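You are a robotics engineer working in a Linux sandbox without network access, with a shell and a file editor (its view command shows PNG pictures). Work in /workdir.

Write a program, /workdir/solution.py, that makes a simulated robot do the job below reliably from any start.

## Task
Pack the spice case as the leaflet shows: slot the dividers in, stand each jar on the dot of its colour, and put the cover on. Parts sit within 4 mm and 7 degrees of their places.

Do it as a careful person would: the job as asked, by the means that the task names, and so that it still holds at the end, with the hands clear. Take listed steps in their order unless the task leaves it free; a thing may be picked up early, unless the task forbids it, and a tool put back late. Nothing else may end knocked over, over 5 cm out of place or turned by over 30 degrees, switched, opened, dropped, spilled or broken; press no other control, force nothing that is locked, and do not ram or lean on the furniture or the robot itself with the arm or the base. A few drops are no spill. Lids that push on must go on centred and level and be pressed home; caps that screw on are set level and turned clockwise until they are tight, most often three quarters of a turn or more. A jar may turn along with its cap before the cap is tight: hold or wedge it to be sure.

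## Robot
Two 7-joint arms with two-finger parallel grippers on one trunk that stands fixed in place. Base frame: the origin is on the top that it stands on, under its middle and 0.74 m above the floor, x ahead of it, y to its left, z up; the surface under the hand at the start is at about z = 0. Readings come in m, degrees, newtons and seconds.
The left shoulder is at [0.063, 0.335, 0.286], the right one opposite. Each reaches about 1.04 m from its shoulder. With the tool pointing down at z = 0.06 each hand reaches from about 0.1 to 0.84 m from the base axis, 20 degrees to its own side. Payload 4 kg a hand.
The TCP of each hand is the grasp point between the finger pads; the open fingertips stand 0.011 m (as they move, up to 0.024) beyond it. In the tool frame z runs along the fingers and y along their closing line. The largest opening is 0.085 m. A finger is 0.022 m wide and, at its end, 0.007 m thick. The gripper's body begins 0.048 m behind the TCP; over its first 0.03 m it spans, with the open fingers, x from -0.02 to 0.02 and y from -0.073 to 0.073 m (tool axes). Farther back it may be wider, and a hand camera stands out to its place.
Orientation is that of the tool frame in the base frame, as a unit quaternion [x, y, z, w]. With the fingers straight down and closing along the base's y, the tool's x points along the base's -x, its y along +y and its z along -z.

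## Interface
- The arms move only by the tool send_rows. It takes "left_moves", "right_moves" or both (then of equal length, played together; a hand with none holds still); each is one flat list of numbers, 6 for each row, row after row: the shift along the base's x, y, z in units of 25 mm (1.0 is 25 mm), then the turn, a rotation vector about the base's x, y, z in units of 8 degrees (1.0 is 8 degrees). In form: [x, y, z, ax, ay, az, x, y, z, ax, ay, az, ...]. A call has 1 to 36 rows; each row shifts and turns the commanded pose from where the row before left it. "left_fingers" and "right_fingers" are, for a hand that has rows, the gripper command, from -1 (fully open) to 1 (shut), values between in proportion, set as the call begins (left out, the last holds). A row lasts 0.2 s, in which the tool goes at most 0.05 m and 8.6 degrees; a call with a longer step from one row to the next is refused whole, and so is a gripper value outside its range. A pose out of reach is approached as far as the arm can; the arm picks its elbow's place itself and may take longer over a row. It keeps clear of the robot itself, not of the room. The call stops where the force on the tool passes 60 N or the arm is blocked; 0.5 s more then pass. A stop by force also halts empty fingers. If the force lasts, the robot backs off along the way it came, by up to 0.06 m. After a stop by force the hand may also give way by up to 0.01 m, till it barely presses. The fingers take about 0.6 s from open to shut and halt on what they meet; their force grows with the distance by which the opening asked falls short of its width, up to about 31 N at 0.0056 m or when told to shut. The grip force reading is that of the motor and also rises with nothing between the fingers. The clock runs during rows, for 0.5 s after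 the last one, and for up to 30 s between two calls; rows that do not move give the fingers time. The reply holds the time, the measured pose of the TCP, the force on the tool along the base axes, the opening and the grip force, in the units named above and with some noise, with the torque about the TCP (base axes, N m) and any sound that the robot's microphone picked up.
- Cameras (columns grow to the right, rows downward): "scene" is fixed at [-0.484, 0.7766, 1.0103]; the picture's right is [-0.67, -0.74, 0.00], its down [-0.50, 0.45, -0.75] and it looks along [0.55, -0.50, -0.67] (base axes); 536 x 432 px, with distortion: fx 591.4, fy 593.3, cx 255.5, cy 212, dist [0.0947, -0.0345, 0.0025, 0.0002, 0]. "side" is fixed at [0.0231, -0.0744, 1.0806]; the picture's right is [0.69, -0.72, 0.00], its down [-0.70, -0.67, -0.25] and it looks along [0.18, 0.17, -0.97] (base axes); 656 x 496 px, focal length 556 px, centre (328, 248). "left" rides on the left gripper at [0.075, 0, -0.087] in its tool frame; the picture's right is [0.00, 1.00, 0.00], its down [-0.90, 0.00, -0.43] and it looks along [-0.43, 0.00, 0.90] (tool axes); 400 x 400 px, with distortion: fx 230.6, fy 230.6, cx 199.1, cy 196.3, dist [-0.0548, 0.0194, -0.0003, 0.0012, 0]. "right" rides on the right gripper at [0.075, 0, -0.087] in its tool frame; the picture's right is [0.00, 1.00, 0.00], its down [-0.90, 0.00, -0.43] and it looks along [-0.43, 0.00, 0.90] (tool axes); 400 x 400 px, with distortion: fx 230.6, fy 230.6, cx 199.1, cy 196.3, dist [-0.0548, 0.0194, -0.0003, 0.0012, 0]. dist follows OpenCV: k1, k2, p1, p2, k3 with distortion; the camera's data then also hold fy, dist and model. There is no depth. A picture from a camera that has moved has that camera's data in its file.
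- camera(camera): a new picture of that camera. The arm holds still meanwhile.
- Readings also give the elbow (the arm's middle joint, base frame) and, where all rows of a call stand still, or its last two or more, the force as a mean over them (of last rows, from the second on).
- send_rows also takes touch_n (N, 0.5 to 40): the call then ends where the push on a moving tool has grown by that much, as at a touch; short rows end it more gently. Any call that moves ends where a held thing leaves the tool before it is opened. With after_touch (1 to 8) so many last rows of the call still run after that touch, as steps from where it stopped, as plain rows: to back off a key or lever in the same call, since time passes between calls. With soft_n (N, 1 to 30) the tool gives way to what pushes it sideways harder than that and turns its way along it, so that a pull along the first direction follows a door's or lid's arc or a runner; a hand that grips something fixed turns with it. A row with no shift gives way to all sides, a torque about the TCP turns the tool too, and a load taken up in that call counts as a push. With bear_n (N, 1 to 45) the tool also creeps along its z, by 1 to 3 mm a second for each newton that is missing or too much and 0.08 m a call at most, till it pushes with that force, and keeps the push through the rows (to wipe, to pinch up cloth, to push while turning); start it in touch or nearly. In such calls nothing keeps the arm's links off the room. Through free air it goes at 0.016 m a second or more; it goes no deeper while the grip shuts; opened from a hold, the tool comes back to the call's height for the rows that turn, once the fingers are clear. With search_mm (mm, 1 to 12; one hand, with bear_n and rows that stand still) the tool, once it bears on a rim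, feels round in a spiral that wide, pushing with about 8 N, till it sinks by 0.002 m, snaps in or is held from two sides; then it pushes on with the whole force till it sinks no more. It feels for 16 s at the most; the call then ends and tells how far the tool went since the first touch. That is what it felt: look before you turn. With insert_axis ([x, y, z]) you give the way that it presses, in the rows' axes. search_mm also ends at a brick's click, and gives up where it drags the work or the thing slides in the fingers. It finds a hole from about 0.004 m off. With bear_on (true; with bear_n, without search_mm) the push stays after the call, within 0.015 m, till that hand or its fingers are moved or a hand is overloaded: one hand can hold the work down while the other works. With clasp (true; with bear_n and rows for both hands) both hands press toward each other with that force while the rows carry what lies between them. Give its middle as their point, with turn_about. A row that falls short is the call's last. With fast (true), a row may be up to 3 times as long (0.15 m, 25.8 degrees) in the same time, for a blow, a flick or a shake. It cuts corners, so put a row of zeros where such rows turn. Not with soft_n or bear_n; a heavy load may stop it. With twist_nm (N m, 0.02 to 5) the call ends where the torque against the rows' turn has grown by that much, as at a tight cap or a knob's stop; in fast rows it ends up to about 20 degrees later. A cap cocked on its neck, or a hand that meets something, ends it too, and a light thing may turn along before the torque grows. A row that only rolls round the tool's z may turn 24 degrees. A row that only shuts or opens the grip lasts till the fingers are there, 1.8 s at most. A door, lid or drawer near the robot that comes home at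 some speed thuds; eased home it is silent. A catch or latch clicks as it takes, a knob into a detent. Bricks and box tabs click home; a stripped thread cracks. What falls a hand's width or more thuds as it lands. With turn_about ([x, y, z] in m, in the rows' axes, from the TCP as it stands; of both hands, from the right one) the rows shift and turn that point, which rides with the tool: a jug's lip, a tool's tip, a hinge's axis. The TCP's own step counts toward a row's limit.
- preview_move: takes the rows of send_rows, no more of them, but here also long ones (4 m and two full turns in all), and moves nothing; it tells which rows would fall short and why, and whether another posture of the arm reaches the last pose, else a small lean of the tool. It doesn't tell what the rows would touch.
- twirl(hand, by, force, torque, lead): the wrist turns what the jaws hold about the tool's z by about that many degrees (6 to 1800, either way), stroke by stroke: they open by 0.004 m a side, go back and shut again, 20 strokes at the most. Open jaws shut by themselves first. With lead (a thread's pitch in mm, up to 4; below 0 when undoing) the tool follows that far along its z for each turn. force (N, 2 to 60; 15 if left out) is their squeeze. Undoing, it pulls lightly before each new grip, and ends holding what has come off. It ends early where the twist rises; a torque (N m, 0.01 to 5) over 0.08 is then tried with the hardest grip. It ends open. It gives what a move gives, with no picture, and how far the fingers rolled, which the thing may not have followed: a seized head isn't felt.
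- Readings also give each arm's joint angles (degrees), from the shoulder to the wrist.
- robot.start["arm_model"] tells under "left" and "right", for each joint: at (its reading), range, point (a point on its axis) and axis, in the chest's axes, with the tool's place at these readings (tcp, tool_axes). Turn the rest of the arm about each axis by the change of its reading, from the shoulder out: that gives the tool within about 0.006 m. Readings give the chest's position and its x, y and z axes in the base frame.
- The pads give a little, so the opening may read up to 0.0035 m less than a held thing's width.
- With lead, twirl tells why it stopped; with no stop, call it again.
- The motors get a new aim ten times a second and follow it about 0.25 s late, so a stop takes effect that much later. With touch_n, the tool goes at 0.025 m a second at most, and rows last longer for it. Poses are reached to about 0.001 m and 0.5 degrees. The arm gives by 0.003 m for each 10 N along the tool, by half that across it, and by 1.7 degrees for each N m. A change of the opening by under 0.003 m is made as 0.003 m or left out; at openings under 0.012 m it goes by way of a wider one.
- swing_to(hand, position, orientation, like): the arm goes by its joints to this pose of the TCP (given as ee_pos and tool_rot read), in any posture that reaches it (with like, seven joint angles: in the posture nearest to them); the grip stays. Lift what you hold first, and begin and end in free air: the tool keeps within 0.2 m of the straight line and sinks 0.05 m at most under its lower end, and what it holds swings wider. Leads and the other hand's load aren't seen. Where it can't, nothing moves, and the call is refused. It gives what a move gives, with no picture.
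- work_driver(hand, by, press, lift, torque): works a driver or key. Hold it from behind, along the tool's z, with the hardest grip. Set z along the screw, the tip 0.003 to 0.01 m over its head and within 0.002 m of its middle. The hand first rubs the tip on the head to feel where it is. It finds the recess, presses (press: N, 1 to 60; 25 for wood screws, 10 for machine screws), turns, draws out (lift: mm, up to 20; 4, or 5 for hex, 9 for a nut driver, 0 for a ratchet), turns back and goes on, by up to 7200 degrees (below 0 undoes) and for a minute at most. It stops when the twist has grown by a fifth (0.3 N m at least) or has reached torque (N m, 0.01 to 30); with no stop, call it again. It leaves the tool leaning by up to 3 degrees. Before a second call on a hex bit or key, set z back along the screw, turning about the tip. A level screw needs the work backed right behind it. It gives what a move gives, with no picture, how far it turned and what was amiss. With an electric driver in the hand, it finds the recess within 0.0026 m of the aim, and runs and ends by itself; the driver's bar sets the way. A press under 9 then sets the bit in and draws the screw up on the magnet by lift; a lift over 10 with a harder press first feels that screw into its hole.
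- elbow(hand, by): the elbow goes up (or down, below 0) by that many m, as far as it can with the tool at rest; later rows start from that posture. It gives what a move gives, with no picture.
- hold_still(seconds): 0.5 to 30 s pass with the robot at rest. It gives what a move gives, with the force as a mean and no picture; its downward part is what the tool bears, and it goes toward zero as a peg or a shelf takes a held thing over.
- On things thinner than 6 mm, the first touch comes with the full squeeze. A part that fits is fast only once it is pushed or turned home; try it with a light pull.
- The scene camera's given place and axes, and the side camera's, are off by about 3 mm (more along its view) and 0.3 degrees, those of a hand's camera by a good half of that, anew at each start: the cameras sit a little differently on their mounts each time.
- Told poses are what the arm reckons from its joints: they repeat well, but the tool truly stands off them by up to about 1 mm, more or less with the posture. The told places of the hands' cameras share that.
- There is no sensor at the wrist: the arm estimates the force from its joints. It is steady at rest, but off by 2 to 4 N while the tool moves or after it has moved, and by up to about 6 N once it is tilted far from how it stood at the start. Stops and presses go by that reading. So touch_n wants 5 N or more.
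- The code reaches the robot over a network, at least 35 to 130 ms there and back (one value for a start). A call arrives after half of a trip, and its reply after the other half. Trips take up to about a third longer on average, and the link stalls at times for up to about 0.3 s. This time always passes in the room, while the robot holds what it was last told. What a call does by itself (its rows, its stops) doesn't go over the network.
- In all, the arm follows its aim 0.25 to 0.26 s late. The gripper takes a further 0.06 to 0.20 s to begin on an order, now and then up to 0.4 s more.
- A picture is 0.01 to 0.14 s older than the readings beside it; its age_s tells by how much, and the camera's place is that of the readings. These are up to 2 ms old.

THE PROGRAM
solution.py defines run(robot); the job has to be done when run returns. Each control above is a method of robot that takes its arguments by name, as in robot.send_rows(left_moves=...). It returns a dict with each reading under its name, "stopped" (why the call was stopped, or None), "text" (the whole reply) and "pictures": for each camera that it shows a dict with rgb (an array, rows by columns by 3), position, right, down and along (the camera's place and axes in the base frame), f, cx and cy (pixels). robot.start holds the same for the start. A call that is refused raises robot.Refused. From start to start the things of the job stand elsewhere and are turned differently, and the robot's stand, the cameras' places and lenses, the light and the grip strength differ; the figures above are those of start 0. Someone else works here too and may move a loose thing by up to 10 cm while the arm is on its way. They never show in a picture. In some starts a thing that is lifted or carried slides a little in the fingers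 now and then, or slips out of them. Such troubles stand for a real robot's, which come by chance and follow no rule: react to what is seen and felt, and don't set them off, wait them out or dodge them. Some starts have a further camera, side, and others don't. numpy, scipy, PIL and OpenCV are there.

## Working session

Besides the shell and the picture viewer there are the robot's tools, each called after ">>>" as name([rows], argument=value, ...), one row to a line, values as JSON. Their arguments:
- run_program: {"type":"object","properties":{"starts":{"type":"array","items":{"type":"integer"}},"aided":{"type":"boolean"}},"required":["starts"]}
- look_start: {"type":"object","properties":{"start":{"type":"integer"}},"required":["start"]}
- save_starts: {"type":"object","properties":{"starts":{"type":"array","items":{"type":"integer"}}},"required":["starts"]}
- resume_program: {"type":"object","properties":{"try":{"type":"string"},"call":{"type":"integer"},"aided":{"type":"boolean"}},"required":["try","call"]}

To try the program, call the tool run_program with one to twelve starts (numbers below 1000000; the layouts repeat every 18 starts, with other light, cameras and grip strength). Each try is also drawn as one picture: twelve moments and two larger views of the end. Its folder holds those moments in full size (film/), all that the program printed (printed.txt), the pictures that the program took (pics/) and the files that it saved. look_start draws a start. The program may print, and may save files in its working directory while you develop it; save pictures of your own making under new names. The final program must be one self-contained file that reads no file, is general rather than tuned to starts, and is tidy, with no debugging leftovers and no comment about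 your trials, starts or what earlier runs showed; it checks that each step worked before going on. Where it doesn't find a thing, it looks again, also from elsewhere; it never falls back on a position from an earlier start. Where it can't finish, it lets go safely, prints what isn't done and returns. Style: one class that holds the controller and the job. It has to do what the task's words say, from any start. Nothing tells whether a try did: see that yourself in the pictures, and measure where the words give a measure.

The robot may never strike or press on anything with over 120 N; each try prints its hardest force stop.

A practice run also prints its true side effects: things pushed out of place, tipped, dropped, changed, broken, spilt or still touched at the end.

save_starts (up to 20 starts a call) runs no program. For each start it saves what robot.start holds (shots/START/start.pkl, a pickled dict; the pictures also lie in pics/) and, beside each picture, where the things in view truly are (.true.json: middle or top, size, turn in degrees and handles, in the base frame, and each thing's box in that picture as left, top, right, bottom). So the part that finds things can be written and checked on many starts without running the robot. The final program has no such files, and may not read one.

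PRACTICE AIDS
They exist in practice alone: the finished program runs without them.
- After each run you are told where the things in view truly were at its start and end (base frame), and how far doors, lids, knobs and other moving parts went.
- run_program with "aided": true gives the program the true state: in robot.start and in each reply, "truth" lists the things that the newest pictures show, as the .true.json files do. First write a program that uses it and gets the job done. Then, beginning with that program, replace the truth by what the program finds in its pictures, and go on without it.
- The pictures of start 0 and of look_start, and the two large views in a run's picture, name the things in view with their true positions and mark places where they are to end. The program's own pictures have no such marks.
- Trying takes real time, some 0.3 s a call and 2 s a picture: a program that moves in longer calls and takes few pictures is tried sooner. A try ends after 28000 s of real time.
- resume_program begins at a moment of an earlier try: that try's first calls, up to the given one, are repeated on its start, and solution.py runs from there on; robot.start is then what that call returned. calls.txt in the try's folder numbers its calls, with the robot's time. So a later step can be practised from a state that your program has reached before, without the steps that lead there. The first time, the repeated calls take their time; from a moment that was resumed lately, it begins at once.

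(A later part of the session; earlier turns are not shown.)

```bash
cd /workdir; cat src/e_job.py | head -330
```

```text
    # ------------------------------------------------------------------ planning

    @staticmethod
    def fingertips(point, spin, lean, depth=0.0):
        """The frame of fingertips that come from a side and stand a depth past a point."""
        return shift(*point) @ turn(z=spin) @ turn(y=lean) @ shift(z=-depth) @ DOWN

    @staticmethod
    def grip(width, opening, tips, graze=0.0, righting=np.eye(4)):
        """A kind of grip: the width that the fingers close on, the opening to come in with, its tool poses,
        how far the fingers may stop short on what lies below, and how their closing moves the thing."""
        return SimpleNamespace(width=width, opening=opening, grasps=np.array(tips) @ shift(z=-fingertip(width)),
                               graze=graze, righting=righting)

    def kinds_of_grip(self, name):
        """A thing's grips in its frame: it is packed with the first; the second serves to pass it to the other hand."""
        def corner(lean):
            """How far the corner of a leaning finger lies below the middle of its tip."""
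            return 0.011 * abs(np.sin(np.radians(lean)))

        if name == "cover":
            handle = [self.fingertips((0, 0, 0.052 + corner(lean)), spin, lean)
                      for spin in (0, 180) for lean in (0, -10, 10, -20, 20)]
            return [self.grip(0.006, 0.03, handle)]
        if name in JARS:
            cap = [self.fingertips((0, 0, 0.0525 + 0.007 * np.cos(np.radians(lean)) + corner(lean)), spin, lean, 0.007)
                   for spin in range(0, 360, 15) for lean in (0, -12, 12, -20, 20, -28, 28, -36, 36, -48, 48, -60, 60)]
            body = [self.fingertips((0, 0, 0.02), spin, lean, 0.008 if abs(lean) < 140 else -0.002)
                    for spin in range(0, 360, 10) for lean in range(-180, 180, 15) if abs(lean) > 70]
            return [self.grip(0.036, 0.056, cap), self.grip(0.05, 0.07, body)]
        top = [self.fingertips((x, 0, 0.022 + corner(lean)), spin, lean) for x in ((0,) if name == LONG else (-0.022, 0.022))
               for spin in (0, 180) for lean in range(-36, 37, 6)]
        faces = [turn(z=end) @ self.fingertips((HALF_LENGTH[name] - 0.016, 0, 0.022), 0, lean) @ turn(z=spin)
                 for end in (0, 180) for spin in (0, 180) for lean in range(-15, 200, 15)]
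        return [self.grip(0.003, 0.024, top), self.grip(0.003, 0.02, faces)]

    def edge_grips(self, name, roll):
        """The grips across the long edges of a divider that is rolled from upright until it lies flat or nearly so."""
        grips, tilt = [], round(roll % 180 - 90)
        for slant in {0, tilt} if abs(tilt) < 35 else (0,):
            sine, cosine = abs(np.sin(np.radians(slant))), np.cos(np.radians(slant))
            facing = turn(x=slant + 90 * np.sign(roll))
            tips = [shift(s * (HALF_LENGTH[name] - inset), 0, 0.022) @ facing @ self.fingertips((0, 0, 0), spin, 0, 0.022 * sine + 0.003)
                    for s in (-1, 1) for inset in (0.006, 0.013, 0.022, 0.034, 0.046) for spin in (0, 180)]
            width = 0.044 * cosine + 0.003 * sine
            grips.append(self.grip(width, width + 0.011, tips, graze=0.0045 * (abs(tilt - slant) < 10)))
        return grips

    def righting_grips(self, name, roll):
        """The grips from above that stand a leaning divider upright as they close."""
        if not 8 < abs(roll) < 55:
            return []
        sine, cosine, end = np.sin(np.radians(roll)), np.cos(np.radians(roll)), HALF_LENGTH[name] - 0.02
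        righting = turn(x=roll) @ shift(y=0.044 * sine - 0.007 * sine / cosine)
        tips = [righting @ self.fingertips((x, 0, 0.044 * cosine - 0.014), spin, lean)
                for x in np.linspace(-end, end, 9) for spin in (0, 180) for lean in (0, -12, 12)]
        return [self.grip(0.003, 0.012 + 0.014 * abs(sine) / cosine, tips, righting=righting)]

    def grips_for(self, name, goals):
        """The kinds of grip that can take a thing, as it rests, to the goals or, with none, up for the other hand."""
        pose, (packing, *others) = self.things[name], self.grips[name]
        roll = np.degrees(np.arctan2(-pose[2, 1], pose[2, 2]))
        if goals is None:
            return [packing, *others] + (self.edge_grips(name, roll) if name in DIVIDERS else [])
        if goals[0][2, 2] < 0.7:
            return others
        return [packing] * bool(pose[2, 2] > 0.7) + (self.righting_grips(name, roll) if name in DIVIDERS else [])

    def places(self, name):
        """The poses at which a thing sits in the case."""
        if name in JARS:
            place, turns = shift(*self.cells[name], FLOOR), range(0, 360, 15)
        elif name in CROSS:
            place, turns = shift((CROSS.index(name) - 0.5) * CELL, 0, FLOOR), (90, -90)
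        else:
            place, turns = shift(z=FLOOR if name == LONG else COVER_SEAT), (0, 180)
        return np.array([self.things["case"] @ place @ turn(z=z) for z in turns])

    def free_places(self, name, blocked):
        """Poses on bare table or board to which a jar or the cover can be moved, well away from some points."""
        pose = self.things[name]
        if pose[2, 2] > 0.7:
            stance = turn(z=heading(pose[:3, 0]))
        else:
            stance = shift(z=0.025) @ turn(*swing(pose[:3, 2], unit(pose[:3, 2] * (1, 1, 0)))) @ shift(*-middle(pose)) @ pose
        spots = np.array(list(itertools.product(np.arange(0.14, 0.5, 0.015), np.arange(-0.5, 0.5, 0.015), [0])))
        outlines = spots[:, None] + apply(stance, self.load_balls(name, np.eye(4))[::3, :3]) * (1.1, 1.1, 0)
        bare = np.max([np.max([self.evidence([p], look, outlines) for p in self.overview + self.first_overview], 0).mean(1)
                       for look in ("table", "grey")], 0)
        room = self.gap(outlines + 0.02 * UP, self.obstacles(name, "tray")).min(1)
        away = KDTree(blocked[:, :2]).query(outlines[..., :2])[0].min(1)
        reach = np.min([norm(spots[:, :2] - self.shoulder[hand][:2], axis=1) for hand in HANDS], 0)
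        costs = (excess(0.9 - bare, 0.15) + excess(0.05 - room, 0.025) + excess(0.07 - away, 0.025) + excess(np.abs(reach - 0.38) - 0.08, 0.07)
                 + 5 * norm(spots - pose[:3, 3], axis=1) + 3 * norm(spots - self.things["case"][:3, 3], axis=1))
        chosen = []
        for i in np.argsort(costs):
            if len(chosen) < 4 and room[i] > 0.02 and bare[i] > 0.5 and all(norm(spots[i] - spot) > 0.05 for spot in chosen):
                chosen.append(spots[i])
        return [shift(*spot) @ turn(z=z) @ stance for spot in chosen for z in range(0, 360 if name in JARS else 1, 20)]

    def crowding(self, name, poses, stations, margin):
        """A cost for a hand that comes close to other things at its stations (distance back, opening)."""
        solids = self.obstacles(name)
        room = np.min([self.clearance(poses @ shift(z=-back), self.hand_balls(opening), solids) for back, opening in stations], 0)
        rear = np.array([ball for ball in self.hand_balls(OPEN) if ball[2] < -0.09])
        return np.where(room > 0.001, 3 * excess(margin - room, margin), np.inf) + excess(CRUISE - self.clearance(poses, rear, []), 0.03)

    def reluctance(self, poses):
        """A cost for tool poses like those that have been tried in vain; none is tried more than twice."""
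        tries = np.zeros(len(poses))
        for miss in self.missed:
            tries += ((norm(poses[:, :3, 3] - miss[:3, 3], axis=1) < 0.008) & (angle(poses[:, :3, 2], miss[:3, 2]) < 10)
                      & (np.abs(poses[:, :3, 1] @ miss[:3, 1]) > 0.95))
        return np.where(tries < 2, 2 * tries, np.inf)

    def put_costs(self, hand, name, starts, grasps, goals, width):
        """The cost of carrying a thing from tool poses with their grasps (rows) to each of the goals (columns)."""
        puts = goals[None] @ grasps[:, None]
        costs = np.maximum(self.strain(hand, puts), self.strain(hand, shift(z=0.09) @ puts))
        costs += np.abs(self.split(hand, puts)[2] - self.split(hand, starts)[2][:, None]) / 300 + 0.3 * puts[..., 0, 1] ** 2
        usable = np.isfinite(costs)
        if usable.any():
            costs[usable] += self.crowding(name, puts[usable], ((0, width + 0.009), (0.05, width + 0.009), (0.09, OPEN)), 0.008)
        return costs

    def options(self, name, goals=None):
        """The ways of taking a thing to one of the goals or, with none, up for the other hand; best first."""
        pose, options = self.things[name], []
        for grip in self.grips_for(name, goals):
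            grasps = grip.grasps[(pose @ grip.grasps)[:, 2, 2] < -0.6]
            if not len(grasps):
                continue
            picks = pose @ grasps
            ends = None if goals is None else np.array(goals) @ inv(grip.righting)
            common = self.crowding(name, picks, ((grip.graze, grip.width), (grip.graze, grip.opening), (0.035, OPEN), (0.09, OPEN)), 0.015)
            common += (angle(picks[:, :3, 2], -UP) / 25) ** 2 + self.reluctance(picks)
            for hand in HANDS:
                costs = (common + np.maximum(self.strain(hand, picks), self.strain(hand, picks @ shift(z=-0.09)))
                         + 2 * norm(picks[:, :2, 3] - self.shoulder[hand][:2], axis=1)
                         + excess(-SIDE[hand] * picks[:, 1, 3] - 0.15, 0.1)
                         + np.abs(self.split(hand, picks)[2] - self.roll(hand)) / 720)
                usable = np.flatnonzero(np.isfinite(costs))
                if goals is None:
                    rest = [[self.handing_costs(name, inv(grasp), grip.width).min()] for grasp in grasps[usable]]
                else:
                    rest = self.put_costs(hand, name, picks[usable], grasps[usable], ends, grip.width) if len(usable) else []
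                options += [SimpleNamespace(**vars(grip), name=name, hand=hand, grasp=grasps[i], cost=costs[i] + min(row),
                                            goal=None if goals is None else ends[np.argmin(row)])
                            for i, row in zip(usable, rest) if np.isfinite(min(row))]
        return sorted(options, key=lambda option: option.cost)

    def handing_costs(self, name, held, width):
        """For each packing grasp, a cost for coming close to the hand that holds the thing at a pose in its tool frame."""
        grip, holder = self.grips[name][0], self.hand_solids(np.eye(4), width + 0.012)
        room = np.inf
        for back, opening in ((0, grip.opening), (0.035, OPEN)):
            balls = self.hand_balls(opening)
            room = np.minimum(room, (self.gap(apply(held @ grip.grasps @ shift(z=-back), balls[:, :3]), holder) - balls[:, 3]).min(1))
        between = angle((held @ grip.grasps)[:, :3, 2], UP)
        return np.where(room > 0.006, excess(0.025 - room, 0.015) + excess(between - 100, 50), np.inf)

    def meetings(self, hand, name, held, width):
        """Tool poses at which a hand can offer a thing, each with a plan for the other hand to take it; best first."""
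        def awkwardness(hand, poses):
            lean = angle(poses[..., :3, 2], -UP)
            return self.strain(hand, poses) + excess(lean - 45, 20) + excess(0.4 + SIDE[hand] * poses[..., 1, 2], 0.4)

        taker, grip, places = OTHER[hand], self.grips[name][0], self.places(name)
        costs = self.handing_costs(name, held, width) + (angle(grip.grasps[:, :3, 2], -UP) / 25) ** 2
        costs += self.put_costs(taker, name, places[0] @ grip.grasps, grip.grasps, places, grip.width).min(1)
        chosen = np.argsort(costs)[:min(30, np.isfinite(costs).sum())]
        offers = np.array([shift(x, y, 0.2) @ turn(z=SIDE[hand] * 90 + z) @ turn(y=lean) @ turn(z=spin) @ DOWN
                           for x in (0.3, 0.4) for y in (-0.1, 0, 0.1) for z in range(-60, 61, 20)
                           for lean in (20, 35, 50, 65, 80) for spin in range(0, 360, 20)])
        takes = (offers @ held)[:, None] @ grip.grasps[chosen]
        costs = (costs[chosen] + awkwardness(hand, offers)[:, None]
                 + np.maximum(awkwardness(taker, takes), awkwardness(taker, takes @ shift(z=-0.09))))
        found = []
        for i, j in zip(*np.unravel_index(np.argsort(costs, axis=None)[:min(300, np.isfinite(costs).sum())], costs.shape)):
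            if len(found) < 6 and not any(near(offers[i], offer, 0.05, 25) for offer, _ in found) \
                    and self.clearance([offers[i], takes[i, j]], self.hand_balls(OPEN), self.obstacles(name)).min() > 0.03:
                found.append((offers[i], SimpleNamespace(**vars(grip), name=name, hand=taker, grasp=grip.grasps[chosen[j]])))
        return found

    def lift(self, name, pick, balls):
        """The shift that raises a thing; outside the case it steps aside from what overhangs it."""
        steps = [shift(z=0.05)] + [shift(*point) for point in circle(0.025, 0.05, count=8)]
        room = [self.clearance([shift(z=z) @ step @ pick for z in (-0.015, 0, 0.03, 0.06)], balls, self.obstacles(name)).min() for step in steps]
        return steps[0 if room[0] > 0.006 or self.over_case(name, 0) else np.argmax(room)]

    def plan(self, name, goals=None):
        """The best option for which there is a route that the arm can follow."""
        failed = []
        for plan in self.options(name, goals):
            hand, pick = plan.hand, self.things[name] @ plan.grasp
            if len(failed) == 12 or any(h == hand and near(pick, pose, 0.03, 16) for h, pose in failed):
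                continue
            failed.append((hand, pick))
            self.park(OTHER[hand])
            loaded = np.vstack([self.hand_balls(plan.width), self.load_balls(name, inv(plan.grasp))])
            plan.lift = self.lift(name, pick, loaded)
            there = self.way(hand, pick @ shift(z=-0.09))
            if goals is None:
                if there and self.meetings(hand, name, inv(plan.grasp), plan.width) and self.in_reach(hand, [*there, pick, plan.lift @ pick]):
                    return plan
                continue
            put = plan.goal @ plan.grasp
            across = self.route(hand, plan.lift @ pick, shift(z=0.08) @ put, self.split(hand, pick)[2], loaded,
                                self.obstacles(name) + self.arm_solids(OTHER[hand]))
            if there and across and self.in_reach(hand, [*there, pick, *across, put]):
                return plan
        return None

    def clearing(self, name):
        """A plan that moves a jar or the cover to a free spot: one close to a thing or its place, or the thing itself."""
        outline = self.load_balls(name, np.eye(4))[::3, :3]
        points = np.vstack([apply(self.things[name], outline), apply(self.places(name)[0], outline)])
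        gaps = {other: 0.02 if other == name else self.gap(points, self.solids({other: pose})).min()
                for other, pose in self.things.items() if other in (*JARS, "cover")}
        for other in sorted(gaps, key=lambda other: (self.cleared[other, name], gaps[other])):
            goals = self.free_places(other, points) if gaps[other] < 0.07 and self.cleared[other, name] < 3 else []
            plan = goals and self.plan(other, goals)
            if plan:
                self.cleared[other, name] += 1
                return plan
        return None

    def pushes(self, name):
        """Ways to push a fallen divider by an edge to where it is easier to take, best first.

        Each is a hand, a tool pose with the shut fingers beside that edge, and a shift.
        """
        pose, solids, found = self.things[name], self.obstacles(name), []
        outline = apply(pose, self.load_balls(name, np.eye(4))[:, :3]) + 0.003 * UP
        for (a, b), slant in itertools.product(apply(pose, self.sides(name)), (0, -30, 30)):
            inward = unit((a + b - 2 * apply(pose, [(0, 0, 0.022)])[0]) * (-1, -1, 0))
            way = turn(z=slant)[:3, :3] @ inward
            tips = list(itertools.product((0.5, 0.35, 0.65, 0.15, 0.85), range(0, 360, 45), (0, -15, 15)))
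            starts = self.grip(0, 0, [self.fingertips(a + t * (b - a) - 0.017 * inward - 0.003 * UP, heading(inward) + spin, lean)
                                      for t, spin, lean in tips]).grasps
            common = np.array([3 * abs(t - 0.5) + abs(lean) / 15 + abs(slant) / 30 for t, _, lean in tips])
            common += self.reluctance(starts)
            for reach in (0.02, 0.04, 0.06):
                lines = np.array([shift(*along * way) @ starts for along in np.linspace(0, reach + 0.008, round(reach / 0.01) + 1)])
                costs = common + np.max([self.crowding(name, poses, ((0.007, 0), (0.05, 0)), 0.005) for poses in lines], 0)
                costs = np.array([costs + self.strain(hand, lines).max(0) + 2 * norm(a - self.shoulder[hand]) for hand in HANDS])
                if np.isfinite(costs.min()):
                    i, j = np.unravel_index(costs.argmin(), costs.shape)
                    self.things[name] = shift(*reach * way) @ pose
                    taking = min([option.cost for option in self.options(name)] + [12])
                    blocked = np.mean(self.gap(outline + np.linspace(0 * way, reach * way, 12)[:, None], solids) < 0)
                    found.append((costs.min() + taking + 200 * blocked + 20 * reach, HANDS[i], starts[j], (reach + 0.008) * way))
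            self.things[name] = pose
        return [each[1:] for each in sorted(found, key=lambda each: each[0])]

    # ------------------------------------------------------------------ handling

    def back_off(self, hand, distance=0.09):
        """Draws a hand back along its fingers and opens it; a watching hand that is in its way makes room."""
        goal = self.tool[hand] @ shift(z=-distance)
        if not self.follow(hand, [goal], step=0.02) and self.watched is not None:
            self.park(OTHER[hand])
            self.travel(hand, goal)
        self.fingers(hand, OPEN)

    def take(self, plan):
        """Closes a hand on a thing, looking at it twice on the way in; tells whether it has it."""
        hand, name = plan.hand, plan.name
        for back in (0.09, 0.035):
            before = self.things[name]
            station = before @ plan.grasp @ shift(z=-back)
            if not (self.travel(hand, station) if back == 0.09 else self.follow(hand, [station], step=0.015)):
                return False
            picture = self.look(hand)
            alone = self.refine(name, before, [picture])
            if alone.quality < 0.5 or name in JARS and alone.colour < 0.3 or not self.alike(name, before, alone.pose, 0.012, 15):
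                self.back_off(hand, 0.09 - back)
                return False
            self.sources[name] = [picture, *self.sources[name]]
            pose = self.refine(name, before, self.sources[name]).pose
            self.things[name] = pose if self.alike(name, before, pose, 0.012, 15) else alone.pose
        pick = self.things[name] @ plan.grasp
        self.fingers(hand, plan.opening)
        if self.settle(hand, pick @ shift(z=-0.028)) and self.settle(hand, pick):
            self.fingers(hand, 0)
            if abs(self.width[hand] - plan.width) < 0.0012 + 0.06 * plan.width:
                self.load = SimpleNamespace(hand=hand, name=name, width=plan.width, grip=inv(plan.grasp) @ plan.righting,
                                            origin=self.things.pop(name) @ plan.righting)
                return True
            self.fingers(hand, plan.opening)
        self.missed.append(pick)
        self.back_off(hand)
        return False

    def pick(self, plan):
        """Takes a thing and lifts it; tells whether it is held."""
        if not self.take(plan):
            self.review(middle(self.things[plan.name]), lost=plan.name)
            return False
        self.follow(plan.hand, [shift(z=0.02) @ self.tool[plan.hand], plan.lift @ self.tool[plan.hand]], step=0.01)
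        return self.gripping()

    def gripping(self):
        """Whether the load is still between the fingers; if it has slipped out, it is looked for."""
        if self.load and self.width[self.load.hand] < 0.5 * self.load.width:
            load, self.load = self.load, None
            place = middle(self.tool[load.hand] @ load.grip)
            self.robot.hold_still(seconds=3)
            self.follow(load.hand, [shift(z=0.04) @ self.tool[load.hand]])
            self.fingers(load.hand, OPEN)
            self.review(place, lost=load.name)
        return self.load is not None

    def release(self):
        load, self.load = self.load, None
        self.things[load.name], self.sources[load.name] = self.tool[load.hand] @ load.grip, []
        self.fingers(load.hand, load.width + 0.009)
        self.back_off(load.hand)

    def push(self, name):
        """Pushes a fallen divider that no hand can take, and looks where it has got to; tells whether that was tried."""
        for hand, start, step in self.pushes(name)[:6]:
            self.park(OTHER[hand])
            path = self.way(hand, shift(z=0.07) @ start)
            if path and self.in_reach(hand, [*path, start, shift(*step) @ start]) and self.follow(hand, path):
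                self.missed.append(start)
                self.fingers(hand, 0)
                self.follow(hand, [shift(z=-0.002) @ start], step=0.003, touch_n=6)
                self.follow(hand, [shift(*step) @ self.tool[hand]], step=0.003, touch_n=12)
                self.follow(hand, [shift(*-0.003 * unit(step)) @ self.tool[hand], shift(z=0.09) @ self.tool[hand]], step=0.02)
```

```bash
cd /workdir; cat src/e_job.py | tail -n +331
```

```text
                self.fingers(hand, OPEN)
                self.review(middle(self.things[name]) + step, lost=name)
                return True
        return False

    def hand_over(self):
        """Passes the load to the other hand, which takes it the way it is packed; tells whether that hand has it."""
        load = self.load
        hand, name = load.hand, load.name
        for offer, plan in self.meetings(hand, name, load.grip, load.width):
            self.park(plan.hand)
            path = self.way(hand, offer)
            arrived = path and self.in_reach(hand, path) and self.follow(hand, path)
            if not self.gripping():
                return False
            if not arrived or not self.sight(with_case=False)[0]:
                continue
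            self.load, self.things[name], self.sources[name] = None, self.tool[hand] @ load.grip, [self.look(hand)]
            pick = self.things[name] @ plan.grasp
            path = self.way(plan.hand, pick @ shift(z=-0.09))
            if path and self.in_reach(plan.hand, [*path, pick]) and self.take(plan):
                self.load.origin = None
                self.fingers(hand, load.width + 0.016)
                self.back_off(hand)
                self.park(hand)
                return self.gripping()
            self.load = load
            del self.things[name]
        self.park(OTHER[hand])
        self.set_down(load.origin)
        return False

    def pictures(self, hand):
        """What a hand's camera shows, and the other's if it is watching."""
        return [self.look(hand)] + ([self.look(OTHER[hand])] if self.watched is not None else [])

    def sight(self, with_case=True):
        """Measures the load in the fingers and the case together; tells for each whether it was seen."""
        load, pictures = self.load, self.pictures(self.load.hand)
        tool, best = pictures[0].tool, None
        for scale in (1, 3):
            rocking = 0.4 if load.width < 0.01 else 1.5 if load.name in JARS else 5
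            spread = (0.003 * scale, 0.0003, 0.003 * scale, rocking, 3.5 * scale, 0.3)
            guesses = [self.guess(load.name, tool @ load.grip, spread, tool @ shift(z=0.015))]
            guesses += [self.loose_guess("case", self.things["case"], 0.7)] * with_case
            self.fit(guesses, pictures, self.others(*(guess.name for guess in guesses)))
            if not best or guesses[0].quality > best[0].quality:
                best = guesses
            if best[0].quality > 0.62:
                break
        seen = [guess.quality > 0.45 for guess in best]
        if seen[0]:
            load.grip = inv(tool) @ best[0].pose
        if with_case and seen[1]:
            self.things["case"] = best[1].pose
        return seen

    def best_place(self):
        """The load's place in the case that suits the hand best, or None if it can reach none."""
        load, places = self.load, self.places(self.load.name)
        costs = self.put_costs(load.hand, load.name, self.tool[load.hand][None], inv(load.grip)[None], places, load.width)[0]
        costs -= 2 * np.array([near(self.tool[load.hand], place @ inv(load.grip), 0.2, 8) for place in places])
        return places[costs.argmin()] if np.isfinite(costs.min()) else None

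    def hover(self, goal):
        """The tool's pose when the load is just above all that is in the case."""
        top = CAPS if set(JARS) & set(self.packed) else RIM
        return shift(z=top + 0.008 - goal[2, 3]) @ goal @ inv(self.load.grip)

    def watch(self, goal):
        """Has the free hand look at the load and the case from the side, clear of the other hand's way down and up."""
        load = self.load
        if self.watched is None:
            put = goal @ inv(load.grip)
            points = np.vstack([apply(self.tool[load.hand], self.load_balls(load.name, load.grip)[::4, :3]),
                                apply(self.things["case"], rectangle(0.0875, 0.059, RIM) + rectangle(0.0875, 0.059, 0))])
            across, descent = heading(put[:3, 1]), put @ inv(self.tool[load.hand])
            keep_off = [(descent @ pose, size) for pose, size in self.arm_solids(load.hand)]
            keep_off += self.hand_solids(put @ shift(z=-0.09), OPEN)
            if self.go_to_view(OTHER[load.hand], points, (0.28, 0.32), (55, 45, 35),
                               lambda bearing: 2 * np.sin(np.radians(bearing - across)) ** 2, keep_off):
                self.watched = self.tool[load.hand]

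    def aim(self):
        """Brings the load over its place until the pictures show it there; returns that place, or None."""
        hand = self.load.hand
        for _ in range(6):
            goal = self.best_place()
            if goal is None:
                break
            if self.watched is not None and not near(self.watched, self.hover(goal), 0.02, 12):
                self.park(OTHER[hand])
            arrived = self.travel(hand, self.hover(goal))
            if arrived and self.gripping():
                self.watch(goal)
                load_seen, case_seen = self.sight()
            if not self.gripping():
                break
            if not arrived or not load_seen:
                self.park(OTHER[hand])
                if not arrived:
                    self.park(hand)
            elif not case_seen:
                self.review(middle(self.things["case"]), lost="case")
                self.search("case")
            elif self.best_place() is not None and near(self.tool[hand], self.hover(self.best_place()), 0.005, 3):
                return self.best_place()
        return None

    def misfit(self, name, pose):
        """How a pose differs from the thing's place in the case: sideways, in height and in angle."""
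        places = self.places(name)
        error = inv(places[np.argmax(places[:, :3, 0] @ pose[:3, 0])]) @ pose
        off = middle(error) - middle(np.eye(4))
        if name in DIVIDERS and off[2] < 0.04:
            # Between the walls its ends and bottom are hidden, and it has no play along its length.
            off *= (0.4, 1, 0.5 if off[2] < 0.01 else 1)
        elif name in JARS and off[2] < 0.01:
            # In its cell a jar's bottom is hidden, and it can only stand on the floor.
            off *= (1, 1, 0.6)
        return norm(off[:2]), off[2], angle(error[:3, 2], UP) if name in JARS else norm(rotvec(error))

    def lower(self, goal, offset, touch):
        """Lowers the load from above its place, first just past the rim and then home; tells whether it got there."""
        load = self.load
        aside = shift(*offset * unit(np.cross(self.tool[load.hand][:3, 1], UP)))
        if not self.settle(load.hand, aside @ shift(z=RIM + 0.004 - goal[2, 3]) @ goal @ inv(load.grip)):
            return False
        for height in (0,) if load.name in JARS else (RIM - 0.01 - goal[2, 3], 0):
            self.follow(load.hand, [aside @ shift(z=height - 0.001) @ goal @ inv(load.grip)], step=0.003, touch_n=touch)
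            if self.width[load.hand] < 0.5 * load.width or not all(self.sight()):
                return False
            sideways, high, turned = self.misfit(load.name, self.tool[load.hand] @ load.grip)
            if sideways > 0.0035 or high > height + 0.0025 or turned > 3:
                return False
            places = self.places(load.name)
            goal, aside = places[np.argmax(places[:, :3, 0] @ goal[:3, 0])], np.eye(4)
        return True

    def insert(self):
        """Puts the load in its place; where it catches, it is lifted and tried again a little to one side."""
        hand, name = self.load.hand, self.load.name
        for offset, touch in ((0, 7), (0, 9), (0.0012, 9), (-0.0012, 9), (0.0024, 12), (-0.0024, 12)):
            goal = self.aim()
            if goal is None:
                break
            above = self.hover(goal)[2, 3]
            if self.lower(goal, offset, touch):
                self.release()
                self.inspect(name, self.pictures(hand))
                break
            self.follow(hand, [shift(z=max(above - self.tool[hand][2, 3], 0)) @ self.tool[hand]], step=0.01)
            if not self.gripping():
                break
        if self.watched is not None:
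            self.park(OTHER[hand])
        if self.load:
            self.set_down(self.load.origin)

    def inspect(self, name, pictures):
        """Measures a thing that has been let go together with the case; what seems amiss gets a second look."""
        place = middle(self.things[name])
        for again in (False, True):
            if again:
                pictures = self.look_round(place, 0.3, 3)
            guesses = [self.loose_guess(each, self.things[each], 0.6) for each in (name, "case")]
            if pictures and min(guess.quality for guess in self.fit(guesses, pictures, self.others(name, "case"))) > 0.45:
                self.things.update({guess.name: guess.pose for guess in guesses})
                self.sources[name] = pictures
                if self.in_place(name) or again:
                    return
        self.review(place, lost=name)

    def set_down(self, goal):
        """Sets the load down at a pose or, with none, upright on a free spot, and looks where it has come to rest."""
        load = self.load
        if goal is None:
            self.things[load.name] = self.places(load.name)[0]
            goals = np.array(self.free_places(load.name, self.things["case"][None, :3, 3]) or [self.things[load.name]])
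            del self.things[load.name]
            goal = goals[self.put_costs(load.hand, load.name, self.tool[load.hand][None], inv(load.grip)[None], goals, load.width).argmin()]
        self.travel(load.hand, shift(z=0.04) @ goal @ inv(load.grip))
        if self.gripping():
            self.sight(with_case=False)
            self.settle(load.hand, shift(z=0.02) @ goal @ inv(load.grip))
            self.follow(load.hand, [shift(z=-0.002) @ goal @ inv(load.grip)], step=0.003, touch_n=7)
            self.release()
            self.review(middle(goal))

    # ------------------------------------------------------------------ the job

    def in_place(self, name):
        """Whether a thing is packed; one that has been seen in its place counts as a part of the case from then on."""
        if name in self.things:
            sideways, high, turned = self.misfit(name, self.things[name])
            if sideways < 0.0035 and abs(high) < 0.003 and turned < 5:
                del self.things[name]
                self.packed[name] = inv(self.things["case"]) @ self.places(name)[0]
                self.shapes["case"] = self.case_shape()
        return name in self.packed

    def pending(self):
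        """What is left of the first step that is not done."""
        steps = ([name for name in step if not self.in_place(name)] for step in STEPS)
        return next(filter(None, steps), None)

    def over_case(self, name, margin):
        """Whether a thing's middle is within a margin of the case's outline."""
        return (np.abs(middle(inv(self.things["case"]) @ self.things[name])[:2]) - margin < (0.0875, 0.059)).all()

    def effort(self, name):
        """Which thing comes first: one that lies on the case, then the one that is easiest to pack."""
        if name not in self.things:
            return np.inf
        if self.over_case(name, 0.02):
            return -1
        options = self.options(name, self.places(name))
        return options[0].cost if options else 1000

    def advance(self, names):
        """Packs one of the things, directly or by way of the other hand, or else clears the way to one."""
        names = sorted(names, key=self.effort)
        self.search("case")
        self.search(names[0])
        names = [name for name in names if name in self.things]
        for name in names:
            plan = self.plan(name, self.places(name))
            if plan or name != "cover" and self.things[name][2, 2] < 0.9 and (plan := self.plan(name)):
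                if self.pick(plan) and (plan.goal is not None or self.hand_over()):
                    self.insert()
                return
        for name in names:
            sunk = self.over_case(name, 0) and middle(self.things[name])[2] < RIM - 0.01
            if name in DIVIDERS and not sunk and not self.in_slot(name, self.things[name]) and self.push(name):
                return
            plan = self.clearing(name) or name != "cover" and self.plan(name)
            if plan:
                if self.pick(plan):
                    if plan.goal is not None:
                        self.set_down(plan.goal)
                    elif self.hand_over():
                        self.insert()
                return
        raise RuntimeError(f"no hand can take the {names[0]}")

    def run(self):
        try:
            self.survey()
            tries = Counter()
            while names := self.pending():
                tries[len(self.packed)] += 1
                if tries[len(self.packed)] > 12:
                    raise RuntimeError(f"the {names[0]} does not go into its place")
                self.advance(names)
            print("The case is packed.")
        except (RuntimeError, self.robot.Refused) as reason:
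            print(f"Stopped: {reason}. Not packed: {', '.join(name for step in STEPS for name in step if name not in self.packed)}.")
            if self.load:
                self.set_down(self.load.origin)
        for hand in HANDS:
            self.park(hand)


def run(robot):
    Packer(robot).run()
```

```bash
cd /workdir; cat src/d_move.py
```

```text
    # ------------------------------------------------------------------ the arms

    def note(self, reply):
        """Keeps the readings of a reply; tells whether its call ran through."""
        for hand in HANDS:
            self.tool[hand] = shift(*reply[hand + "_ee_pos"])
            self.tool[hand][:3, :3] = Rotation.from_quat(reply[hand + "_tool_rot"]).as_matrix()
            self.width[hand] = reply[hand + "_grip_width"]
            self.elbow[hand] = np.array(reply[hand + "_elbow"])
            self.joints[hand] = reply[hand + "_joint angles"]
        return not reply.get("stopped")

    def span(self, hand, poses):
        """From the shoulder to the wrist."""
        return poses[..., :3, 3] - WRIST * poses[..., :3, 2] - self.shoulder[hand]

    def split(self, hand, poses):
        """A tool's orientation as its lean from straight down, the arm's bearing, and the roll against that bearing."""
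        axis, x = poses[..., :3, 2], poses[..., :3, 0]
        level = x - (axis - UP) * x[..., 2:] / np.minimum(axis[..., 2:] - 1, -1e-9)
        bearing = heading(self.span(hand, poses))
        return swing(-UP, axis), bearing, wrap(heading(level) - bearing)

    def roll(self, hand):
        """The tool's present roll, counted on past half a turn."""
        rough = self.roll_sense[hand] * (self.joints[hand][6] + 0.6 * self.joints[hand][4])
        return rough + wrap(self.split(hand, self.tool[hand])[2] - rough)

    def strain(self, hand, poses):
        """A cost that rises toward the limits of the arm and is infinite beyond them."""
        span = self.span(hand, poses)
        length, line = norm(span, axis=-1), unit(span)
        cosine = np.clip((length ** 2 + FOREARM ** 2 - UPPER_ARM ** 2) / (2 * length * FOREARM), -1, 1)[..., None]
        bend = angle(cosine * line - np.sqrt(1 - cosine ** 2) * unit(UP - line * line[..., 2:]), poses[..., :3, 2])
        cost = (excess(0.275 - length, 0.025) + excess(length - 0.66, 0.05) + excess(bend - 95, 15)
                + excess(np.abs(self.split(hand, poses)[2]) - 130, 35))
        return np.where((length > 0.249) & (length < 0.72) & (bend < 116), cost, np.inf)

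    def obstacles(self, *skipped):
        """The solids of the robot's mast and arm bases, of the things on the table and of the room beside it."""
        solids = [(shift(z=0.03), (0.052, 0.03)), (shift(-0.03, 0, 0.09), (0.095, 0.028, 0.018)),
                  (shift(-0.014, 0, 0.1) @ turn(y=-12.5) @ shift(z=0.4), (0.025, 0.4))]
        solids += [(shift(*self.shoulder[hand][:2], 0.16), (0.052, 0.17)) for hand in HANDS]
        return solids + self.fences + self.solids({name: pose for name, pose in self.things.items() if name not in skipped})

    def arm_solids(self, hand):
        """The solids of an arm as it stands, with its load."""
        solids = self.hand_solids(self.tool[hand], self.width[hand])
        for end in (self.shoulder[hand], self.shoulder[hand] + self.span(hand, self.tool[hand])):
            link = end - self.elbow[hand]
            solids.append((shift(*(end - link / 2)) @ turn(*swing(UP, unit(link))), (0.05, norm(link) / 2)))
        if self.holds(hand):
            solids += self.solids({self.load.name: self.tool[hand] @ self.load.grip})
        return solids

    def load_balls(self, name, grip):
        """Small balls along the edges of a held thing, in the tool frame."""
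        edges = self.shapes[name].edges
        points = edges[::5, 0] if name in JARS else np.linspace(edges[:, 0], edges[:, 1], 4, endpoint=False).reshape(-1, 3)
        return np.column_stack([apply(grip, points), np.full(len(points), 0.001)])

    def clearance(self, poses, balls, solids):
        """For each tool pose, the least distance of the balls from the table and the solids."""
        points = apply(np.asarray(poses), balls[:, :3])
        return (np.minimum(points[..., 2], self.gap(points, solids)) - balls[:, 3]).min(-1)

    def sweep(self, hand, start, goal, roll):
        """Poses along a line that bends round the shoulder; the wrist rolls the way that keeps it in its range."""
        (lean_a, bearing_a, roll_a), (lean_b, bearing_b, roll_b) = self.split(hand, start), self.split(hand, goal)
        yaw = bearing_a + roll + wrap(roll_a - roll)
        spin = bearing_b + roll_b - yaw
        if abs(wrap(spin)) < 20:
            spin = wrap(spin)
        line = goal[:3, 3] - start[:3, 3]
        count = int(np.ceil(max(norm(line) / 0.035, np.hypot(spin, norm(lean_b - lean_a)) / 7.5, 1)))
        poses = []
        for t in np.arange(1, count) / count:
            pose = shift(*(start[:3, 3] + t * line)) @ turn(*(lean_a + t * (lean_b - lean_a))) @ turn(z=yaw + t * spin + 180) @ DOWN
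            span = self.span(hand, pose)
            lack = np.sqrt(max(0.255 ** 2 - span[2] ** 2, 0.15 ** 2)) - norm(span[:2])
            poses.append(shift(*(max(lack, 0) * unit(span[:2]))) @ pose)
        return poses + [goal], yaw + spin - bearing_b

    def route(self, hand, start, goal, roll, balls, solids):
        """Poses that lead up, across and down, as low as keeps the balls clear; None if there is no room."""
        ends = np.array([start, goal])
        lowest = (apply(ends, balls[:, :3])[..., 2] - balls[:, 3]).min(1)
        levels = ends[:, 2, 3] + np.maximum(CRUISE - lowest, 0)
        best = (0.008, None)
        for rise, lead in itertools.product((0, 0.05, 0.1, 0.16, 0.23, 0.3), (None, 0, 1)):
            stops = [shift(z=max(level, levels.min() + rise) - pose[2, 3]) @ pose for level, pose in zip(levels, ends)]
            if lead is not None:
                stops.insert(1, shift(*(stops[1 - lead] - stops[lead])[:3, 3] / 2) @ stops[lead])
            stops = [start, *stops, goal]
            path, allowance, rolled = [], [], roll
            for i, (a, b) in enumerate(zip(stops, stops[1:])):
                if not near(a, b, 1e-4, 0.01):
                    leg, rolled = self.sweep(hand, a, b, rolled)
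                    path += leg
                    allowance += [0.01 if i in (0, len(stops) - 2) else 0] * len(leg)
            if norm(self.span(hand, np.array(path)), axis=-1).max() < 0.725:
                room = min((self.clearance(path, balls, solids) + allowance).min(), 0.03)
                room -= 0.006 * np.isinf(self.strain(hand, np.array(path))).sum()
                if room > best[0] + 0.002:
                    best = (room, path)
            if best[0] > 0.025:
                break
        return best[1]

    def way(self, hand, goal):
        """A route for the hand from where it is, or None."""
        if near(self.tool[hand], goal, 0.02, 10):
            return [goal]
        balls = self.hand_balls(self.width[hand])
        if self.holds(hand):
            balls = np.vstack([balls, self.load_balls(self.load.name, self.load.grip)])
        return self.route(hand, self.tool[hand], goal, self.roll(hand), balls, self.obstacles() + self.arm_solids(OTHER[hand]))

    def rows(self, hand, poses):
        chain = np.array([self.tool[hand], *poses])
        return np.hstack([np.diff(chain[:, :3, 3], axis=0) / 0.025, rotvec(chain[1:] @ inv(chain[:-1])) / 8])

    def in_reach(self, hand, poses):
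        kept = np.unique(np.linspace(len(poses) - 1, 0, 36).round().astype(int))
        try:
            reply = self.robot.preview_move(**{hand + "_moves": self.rows(hand, [poses[i] for i in kept]).ravel().tolist()})
        except self.robot.Refused:
            return False
        return "fall short" not in reply["text"]

    def follow(self, hand, poses, step=0.04, **options):
        """Moves through the poses in rows of at most one step; tells whether nothing stopped the hand."""
        rows = []
        for row in self.rows(hand, poses):
            count = int(np.ceil(max(norm(row[:3]) * 0.025 / step, norm(row[3:]) * 8 / 8.4, 1e-6)))
            rows += [row / count] * count
        rows.append(np.zeros(6))
        return all(self.note(self.robot.send_rows(**{hand + "_moves": np.ravel(rows[i:i + 36]).tolist()}, **options))
                   for i in range(0, len(rows), 36))

    def settle(self, hand, goal, touch=10):
        """Feels its way straight to a pose close by and corrects what is left over."""
        for _ in range(3):
            if near(self.tool[hand], goal, 0.0004, 0.3) or not self.follow(hand, [goal], step=0.005, touch_n=touch):
                break
        return near(self.tool[hand], goal, 0.004, 3)

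    def travel(self, hand, goal):
        path = self.way(hand, goal)
        return bool(path) and self.follow(hand, path) and near(self.tool[hand], goal, 0.015, 6)

    def fingers(self, hand, opening):
        self.note(self.robot.send_rows(**{hand + "_moves": [0.0] * 6, hand + "_fingers": 1 - 2 * opening / OPEN}))

    def park(self, hand):
        """Takes the hand to its own side and brings its elbow back up."""
        home = HOME[hand]
        if not self.holds(hand):
            self.watched = None
        if not near(self.tool[hand], home, 0.02, 8) and not self.travel(hand, home):
            self.travel(OTHER[hand], HOME[OTHER[hand]])
            if not self.travel(hand, home):
                self.follow(hand, [shift(z=max(0.3 - self.tool[hand][2, 3], 0)) @ self.tool[hand]], touch_n=20)
                self.travel(hand, home)
        askew = max(abs(self.joints[hand][2]), abs(self.joints[hand][4])) > 30
        if (askew or not near(self.tool[hand], home, 0.02, 8)) and self.tool[hand][2, 3] > 0.25:
            self.swing_to(hand, home)

    def swing_to(self, hand, pose):
        try:
            self.note(self.robot.swing_to(hand=hand, position=pose[:3, 3].tolist(), like=POSTURE,
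                                          orientation=Rotation.from_matrix(pose[:3, :3]).as_quat().tolist()))
        except self.robot.Refused:
            self.note(self.robot.elbow(hand=hand, by=0.2))

    def holds(self, hand):
        return self.load is not None and self.load.hand == hand

    # ------------------------------------------------------------------ looking

    def look(self, hand):
        return self.develop(hand, self.robot.camera(camera=hand)["pictures"][hand])

    @staticmethod
    def view_pose(target, distance, bearing, slope):
        """The tool pose whose camera sees a target from a distance, along a bearing and at a slope from the vertical."""
        eye = shift(*target) @ turn(z=bearing) @ turn(y=-slope) @ shift(z=distance)
        return eye @ turn(y=12) @ DOWN @ shift(*-CAMERA_MOUNT[:3, 3])

    def go_to_view(self, hand, points, distances, slopes, bearing_cost, keep_off=()):
        """Takes the hand to the handiest pose over the table from which its camera sees most of the points."""
        options = list(itertools.product(distances, range(0, 360, 15), slopes))
        poses = np.array([self.view_pose(points.mean(0), *option) for option in options])
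        arms = self.arm_solids(OTHER[hand])
        room = self.clearance(poses, self.hand_balls(OPEN), self.obstacles() + arms + list(keep_off))
        beyond = np.abs((poses @ shift(z=-0.15))[:, 0, 3] - 0.33) - max(abs(points[:, 0].mean() - 0.33), 0.3)
        costs = self.strain(hand, poses) + excess(beyond, 0.03) + np.where(room > 0.03, excess(0.05 - room, 0.02), np.inf)
        for i in np.flatnonzero(np.isfinite(costs)):
            distance, bearing, slope = options[i]
            eye = (poses[i] @ CAMERA_MOUNT)[:3, 3]
            costs[i] += (3 * self.hidden(eye, points, self.obstacles() + arms, -0.003).mean() + bearing_cost(bearing)
                         + 10 * distance + abs(slope - slopes[0]) / 30 + abs(wrap(bearing + SIDE[hand] * 90)) / 180)
        for i in np.argsort(costs)[:min(6, np.isfinite(costs).sum())]:
            path = self.way(hand, poses[i])
            if path and self.in_reach(hand, path):
                return self.follow(hand, path)
        return False

    def look_round(self, target, distance, count):
        """Pictures of a point from different sides, taken by a free hand."""
        hand = OTHER[self.load.hand] if self.load else min(HANDS, key=lambda h: norm(self.shoulder[h] - target))
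        self.park(OTHER[hand])
        pictures = []

        def sameness(bearing):
            return sum(excess(80 - abs(wrap(bearing - heading(self.eye(p)[:3, 2]))), 40) for p in pictures)

        for _ in range(count):
            if self.go_to_view(hand, np.array(circle(0.02, 0.045, *target[:2], 6)), [distance], (30, 15, 45), sameness):
                pictures.append(self.look(hand))
        return pictures

    def look_over_table(self):
        """Pictures of the whole table, taken by the free hands."""
        self.overview = []
        for hand in HANDS:
            self.park(hand)
        for hand in HANDS:
            if not self.holds(hand):
                self.overview += [self.look(hand) for view in SURVEY[hand] if self.travel(hand, self.view_pose(*view))]
                self.park(hand)

    def review(self, place, lost=None):
        """Looks over the table and closely at a place; finds a lost thing anew, and whatever else is not where it was."""
        self.things.pop(lost, None)
        self.look_over_table()
        pictures = self.look_round(place, 0.32, 3) + self.overview
        for name in sorted(THINGS, key=lambda name: name == lost != "case"):
            if name in self.packed or self.load and name == self.load.name:
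                continue
            guess = self.refine(name, self.things[name], pictures) if name in self.things else None
            if guess and guess.quality > 0.56 and (guess.likely or name == "rack"):
                self.things[name], self.sources[name] = guess.pose, pictures
            elif name == lost:
                self.find(name, pictures, np.repeat(place[:2], 2) + (-0.2, 0.2, -0.2, 0.2)) or self.find(name, pictures)
            elif not guess or guess.seen > 40:
                self.find(name, pictures)
        for name in CROSS:
            if name in self.packed and "case" in self.things and not self.load:
                self.check_square(name, pictures)

    def check_square(self, name, pictures):
        """Counts a cross divider as loose again if it has been knocked askew and a hand can get at it."""
        place = self.things["case"] @ self.packed.pop(name)
        self.shapes["case"] = self.case_shape()
        guesses = [self.fit([self.guess(name, place @ turn(z=z), (0.0007, 0.0007, 0.0005, 0.5, 0.5, 3), place)],
                            pictures, self.others())[0] for z in range(-16, 17, 8)]
        best = max(guesses, key=lambda guess: guess.quality)
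        self.things[name], self.sources[name] = best.pose, pictures
        if best.quality < 0.48 or near(best.pose, place, 0.005, 5) or not self.options(name, self.places(name)):
            self.things[name] = place
            self.in_place(name)

    def search(self, name):
        """Looks for a thing closely, all over the table, if it is missing."""
        spots = [slot[:2, 3] for slot in self.slots(name)[:1]] + list(itertools.product((0.18, 0.5), (-0.45, -0.15, 0.15, 0.45)))
        for x, y in spots:
            if name not in self.things:
                self.find(name, self.look_round(np.array([x, y, 0]), 0.34, 2), (x - 0.25, x + 0.25, y - 0.25, y + 0.25))
        if name not in self.things:
            raise RuntimeError(f"the {name} is nowhere to be seen")

    def survey(self):
        """Calibrates the hand cameras, finds the things and reads the colours of the case's dots."""
        for hand in HANDS:
            x, y, z = self.tool[hand][:3, 3]
            self.fingers(hand, OPEN)
            self.follow(hand, [shift(0.36 - x, SIDE[hand] * np.clip(SIDE[hand] * y, 0.25, 0.35) - y, 0.33 - z) @ self.tool[hand]])
        for hand in HANDS:
            self.swing_to(hand, HOME[hand])
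        self.look_over_table()
        self.first_overview = self.overview
        for hand in HANDS:
            self.calibrate(hand, [picture for picture in self.overview if picture.hand == hand])
        self.fences = [self.fence(side) for side in SIDE.values()]
        for name in THINGS:
            self.find(name, self.overview)
        self.search("leaflet")
        self.search("case")
        if not self.read_dots(self.sources["case"]) and not self.read_dots(self.look_round(middle(self.things["case"]), 0.3, 3)):
            raise RuntimeError("the colours of the dots cannot be read")

    def fence(self, side):
        """A solid that begins just past the table's edge on one side."""
        ys = np.arange(0.46, 0.8, 0.005)
        points = np.array([[(x, side * y, 0) for x in np.arange(0.15, 0.6, 0.01)] for y in ys])
        edge = ys[np.argmax(np.cumsum(self.evidence(self.overview, "ground", points).mean(1) - 0.4))]
        return shift(0.3, side * (edge + 0.22), 0.5), (0.6, 0.2, 0.5)

    def read_dots(self, pictures):
        """Gives each jar the cell whose dot has its colour; tells whether the colours were plain to see."""
        case, walls = self.things["case"], self.solids({"case": self.things["case"]})
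        scores = np.zeros((len(JARS), len(CELLS)))
        for j, cell in enumerate(CELLS):
            points = apply(case, circle(0.009, FLOOR, *cell, 6))
            views = [p for p in pictures if not self.hidden(self.eye(p)[:3, 3], points, walls, -0.001).any()]
            if views:
                scores[:, j] = [self.evidence(views, jar, points[None]).mean() for jar in JARS]
        jars, cells = linear_sum_assignment(-scores)
        self.cells = {JARS[i]: CELLS[j] for i, j in zip(jars, cells)}
        self.shapes["case"] = self.case_shape()
        return np.sort(scores[jars, cells])[1] > 0.3
```

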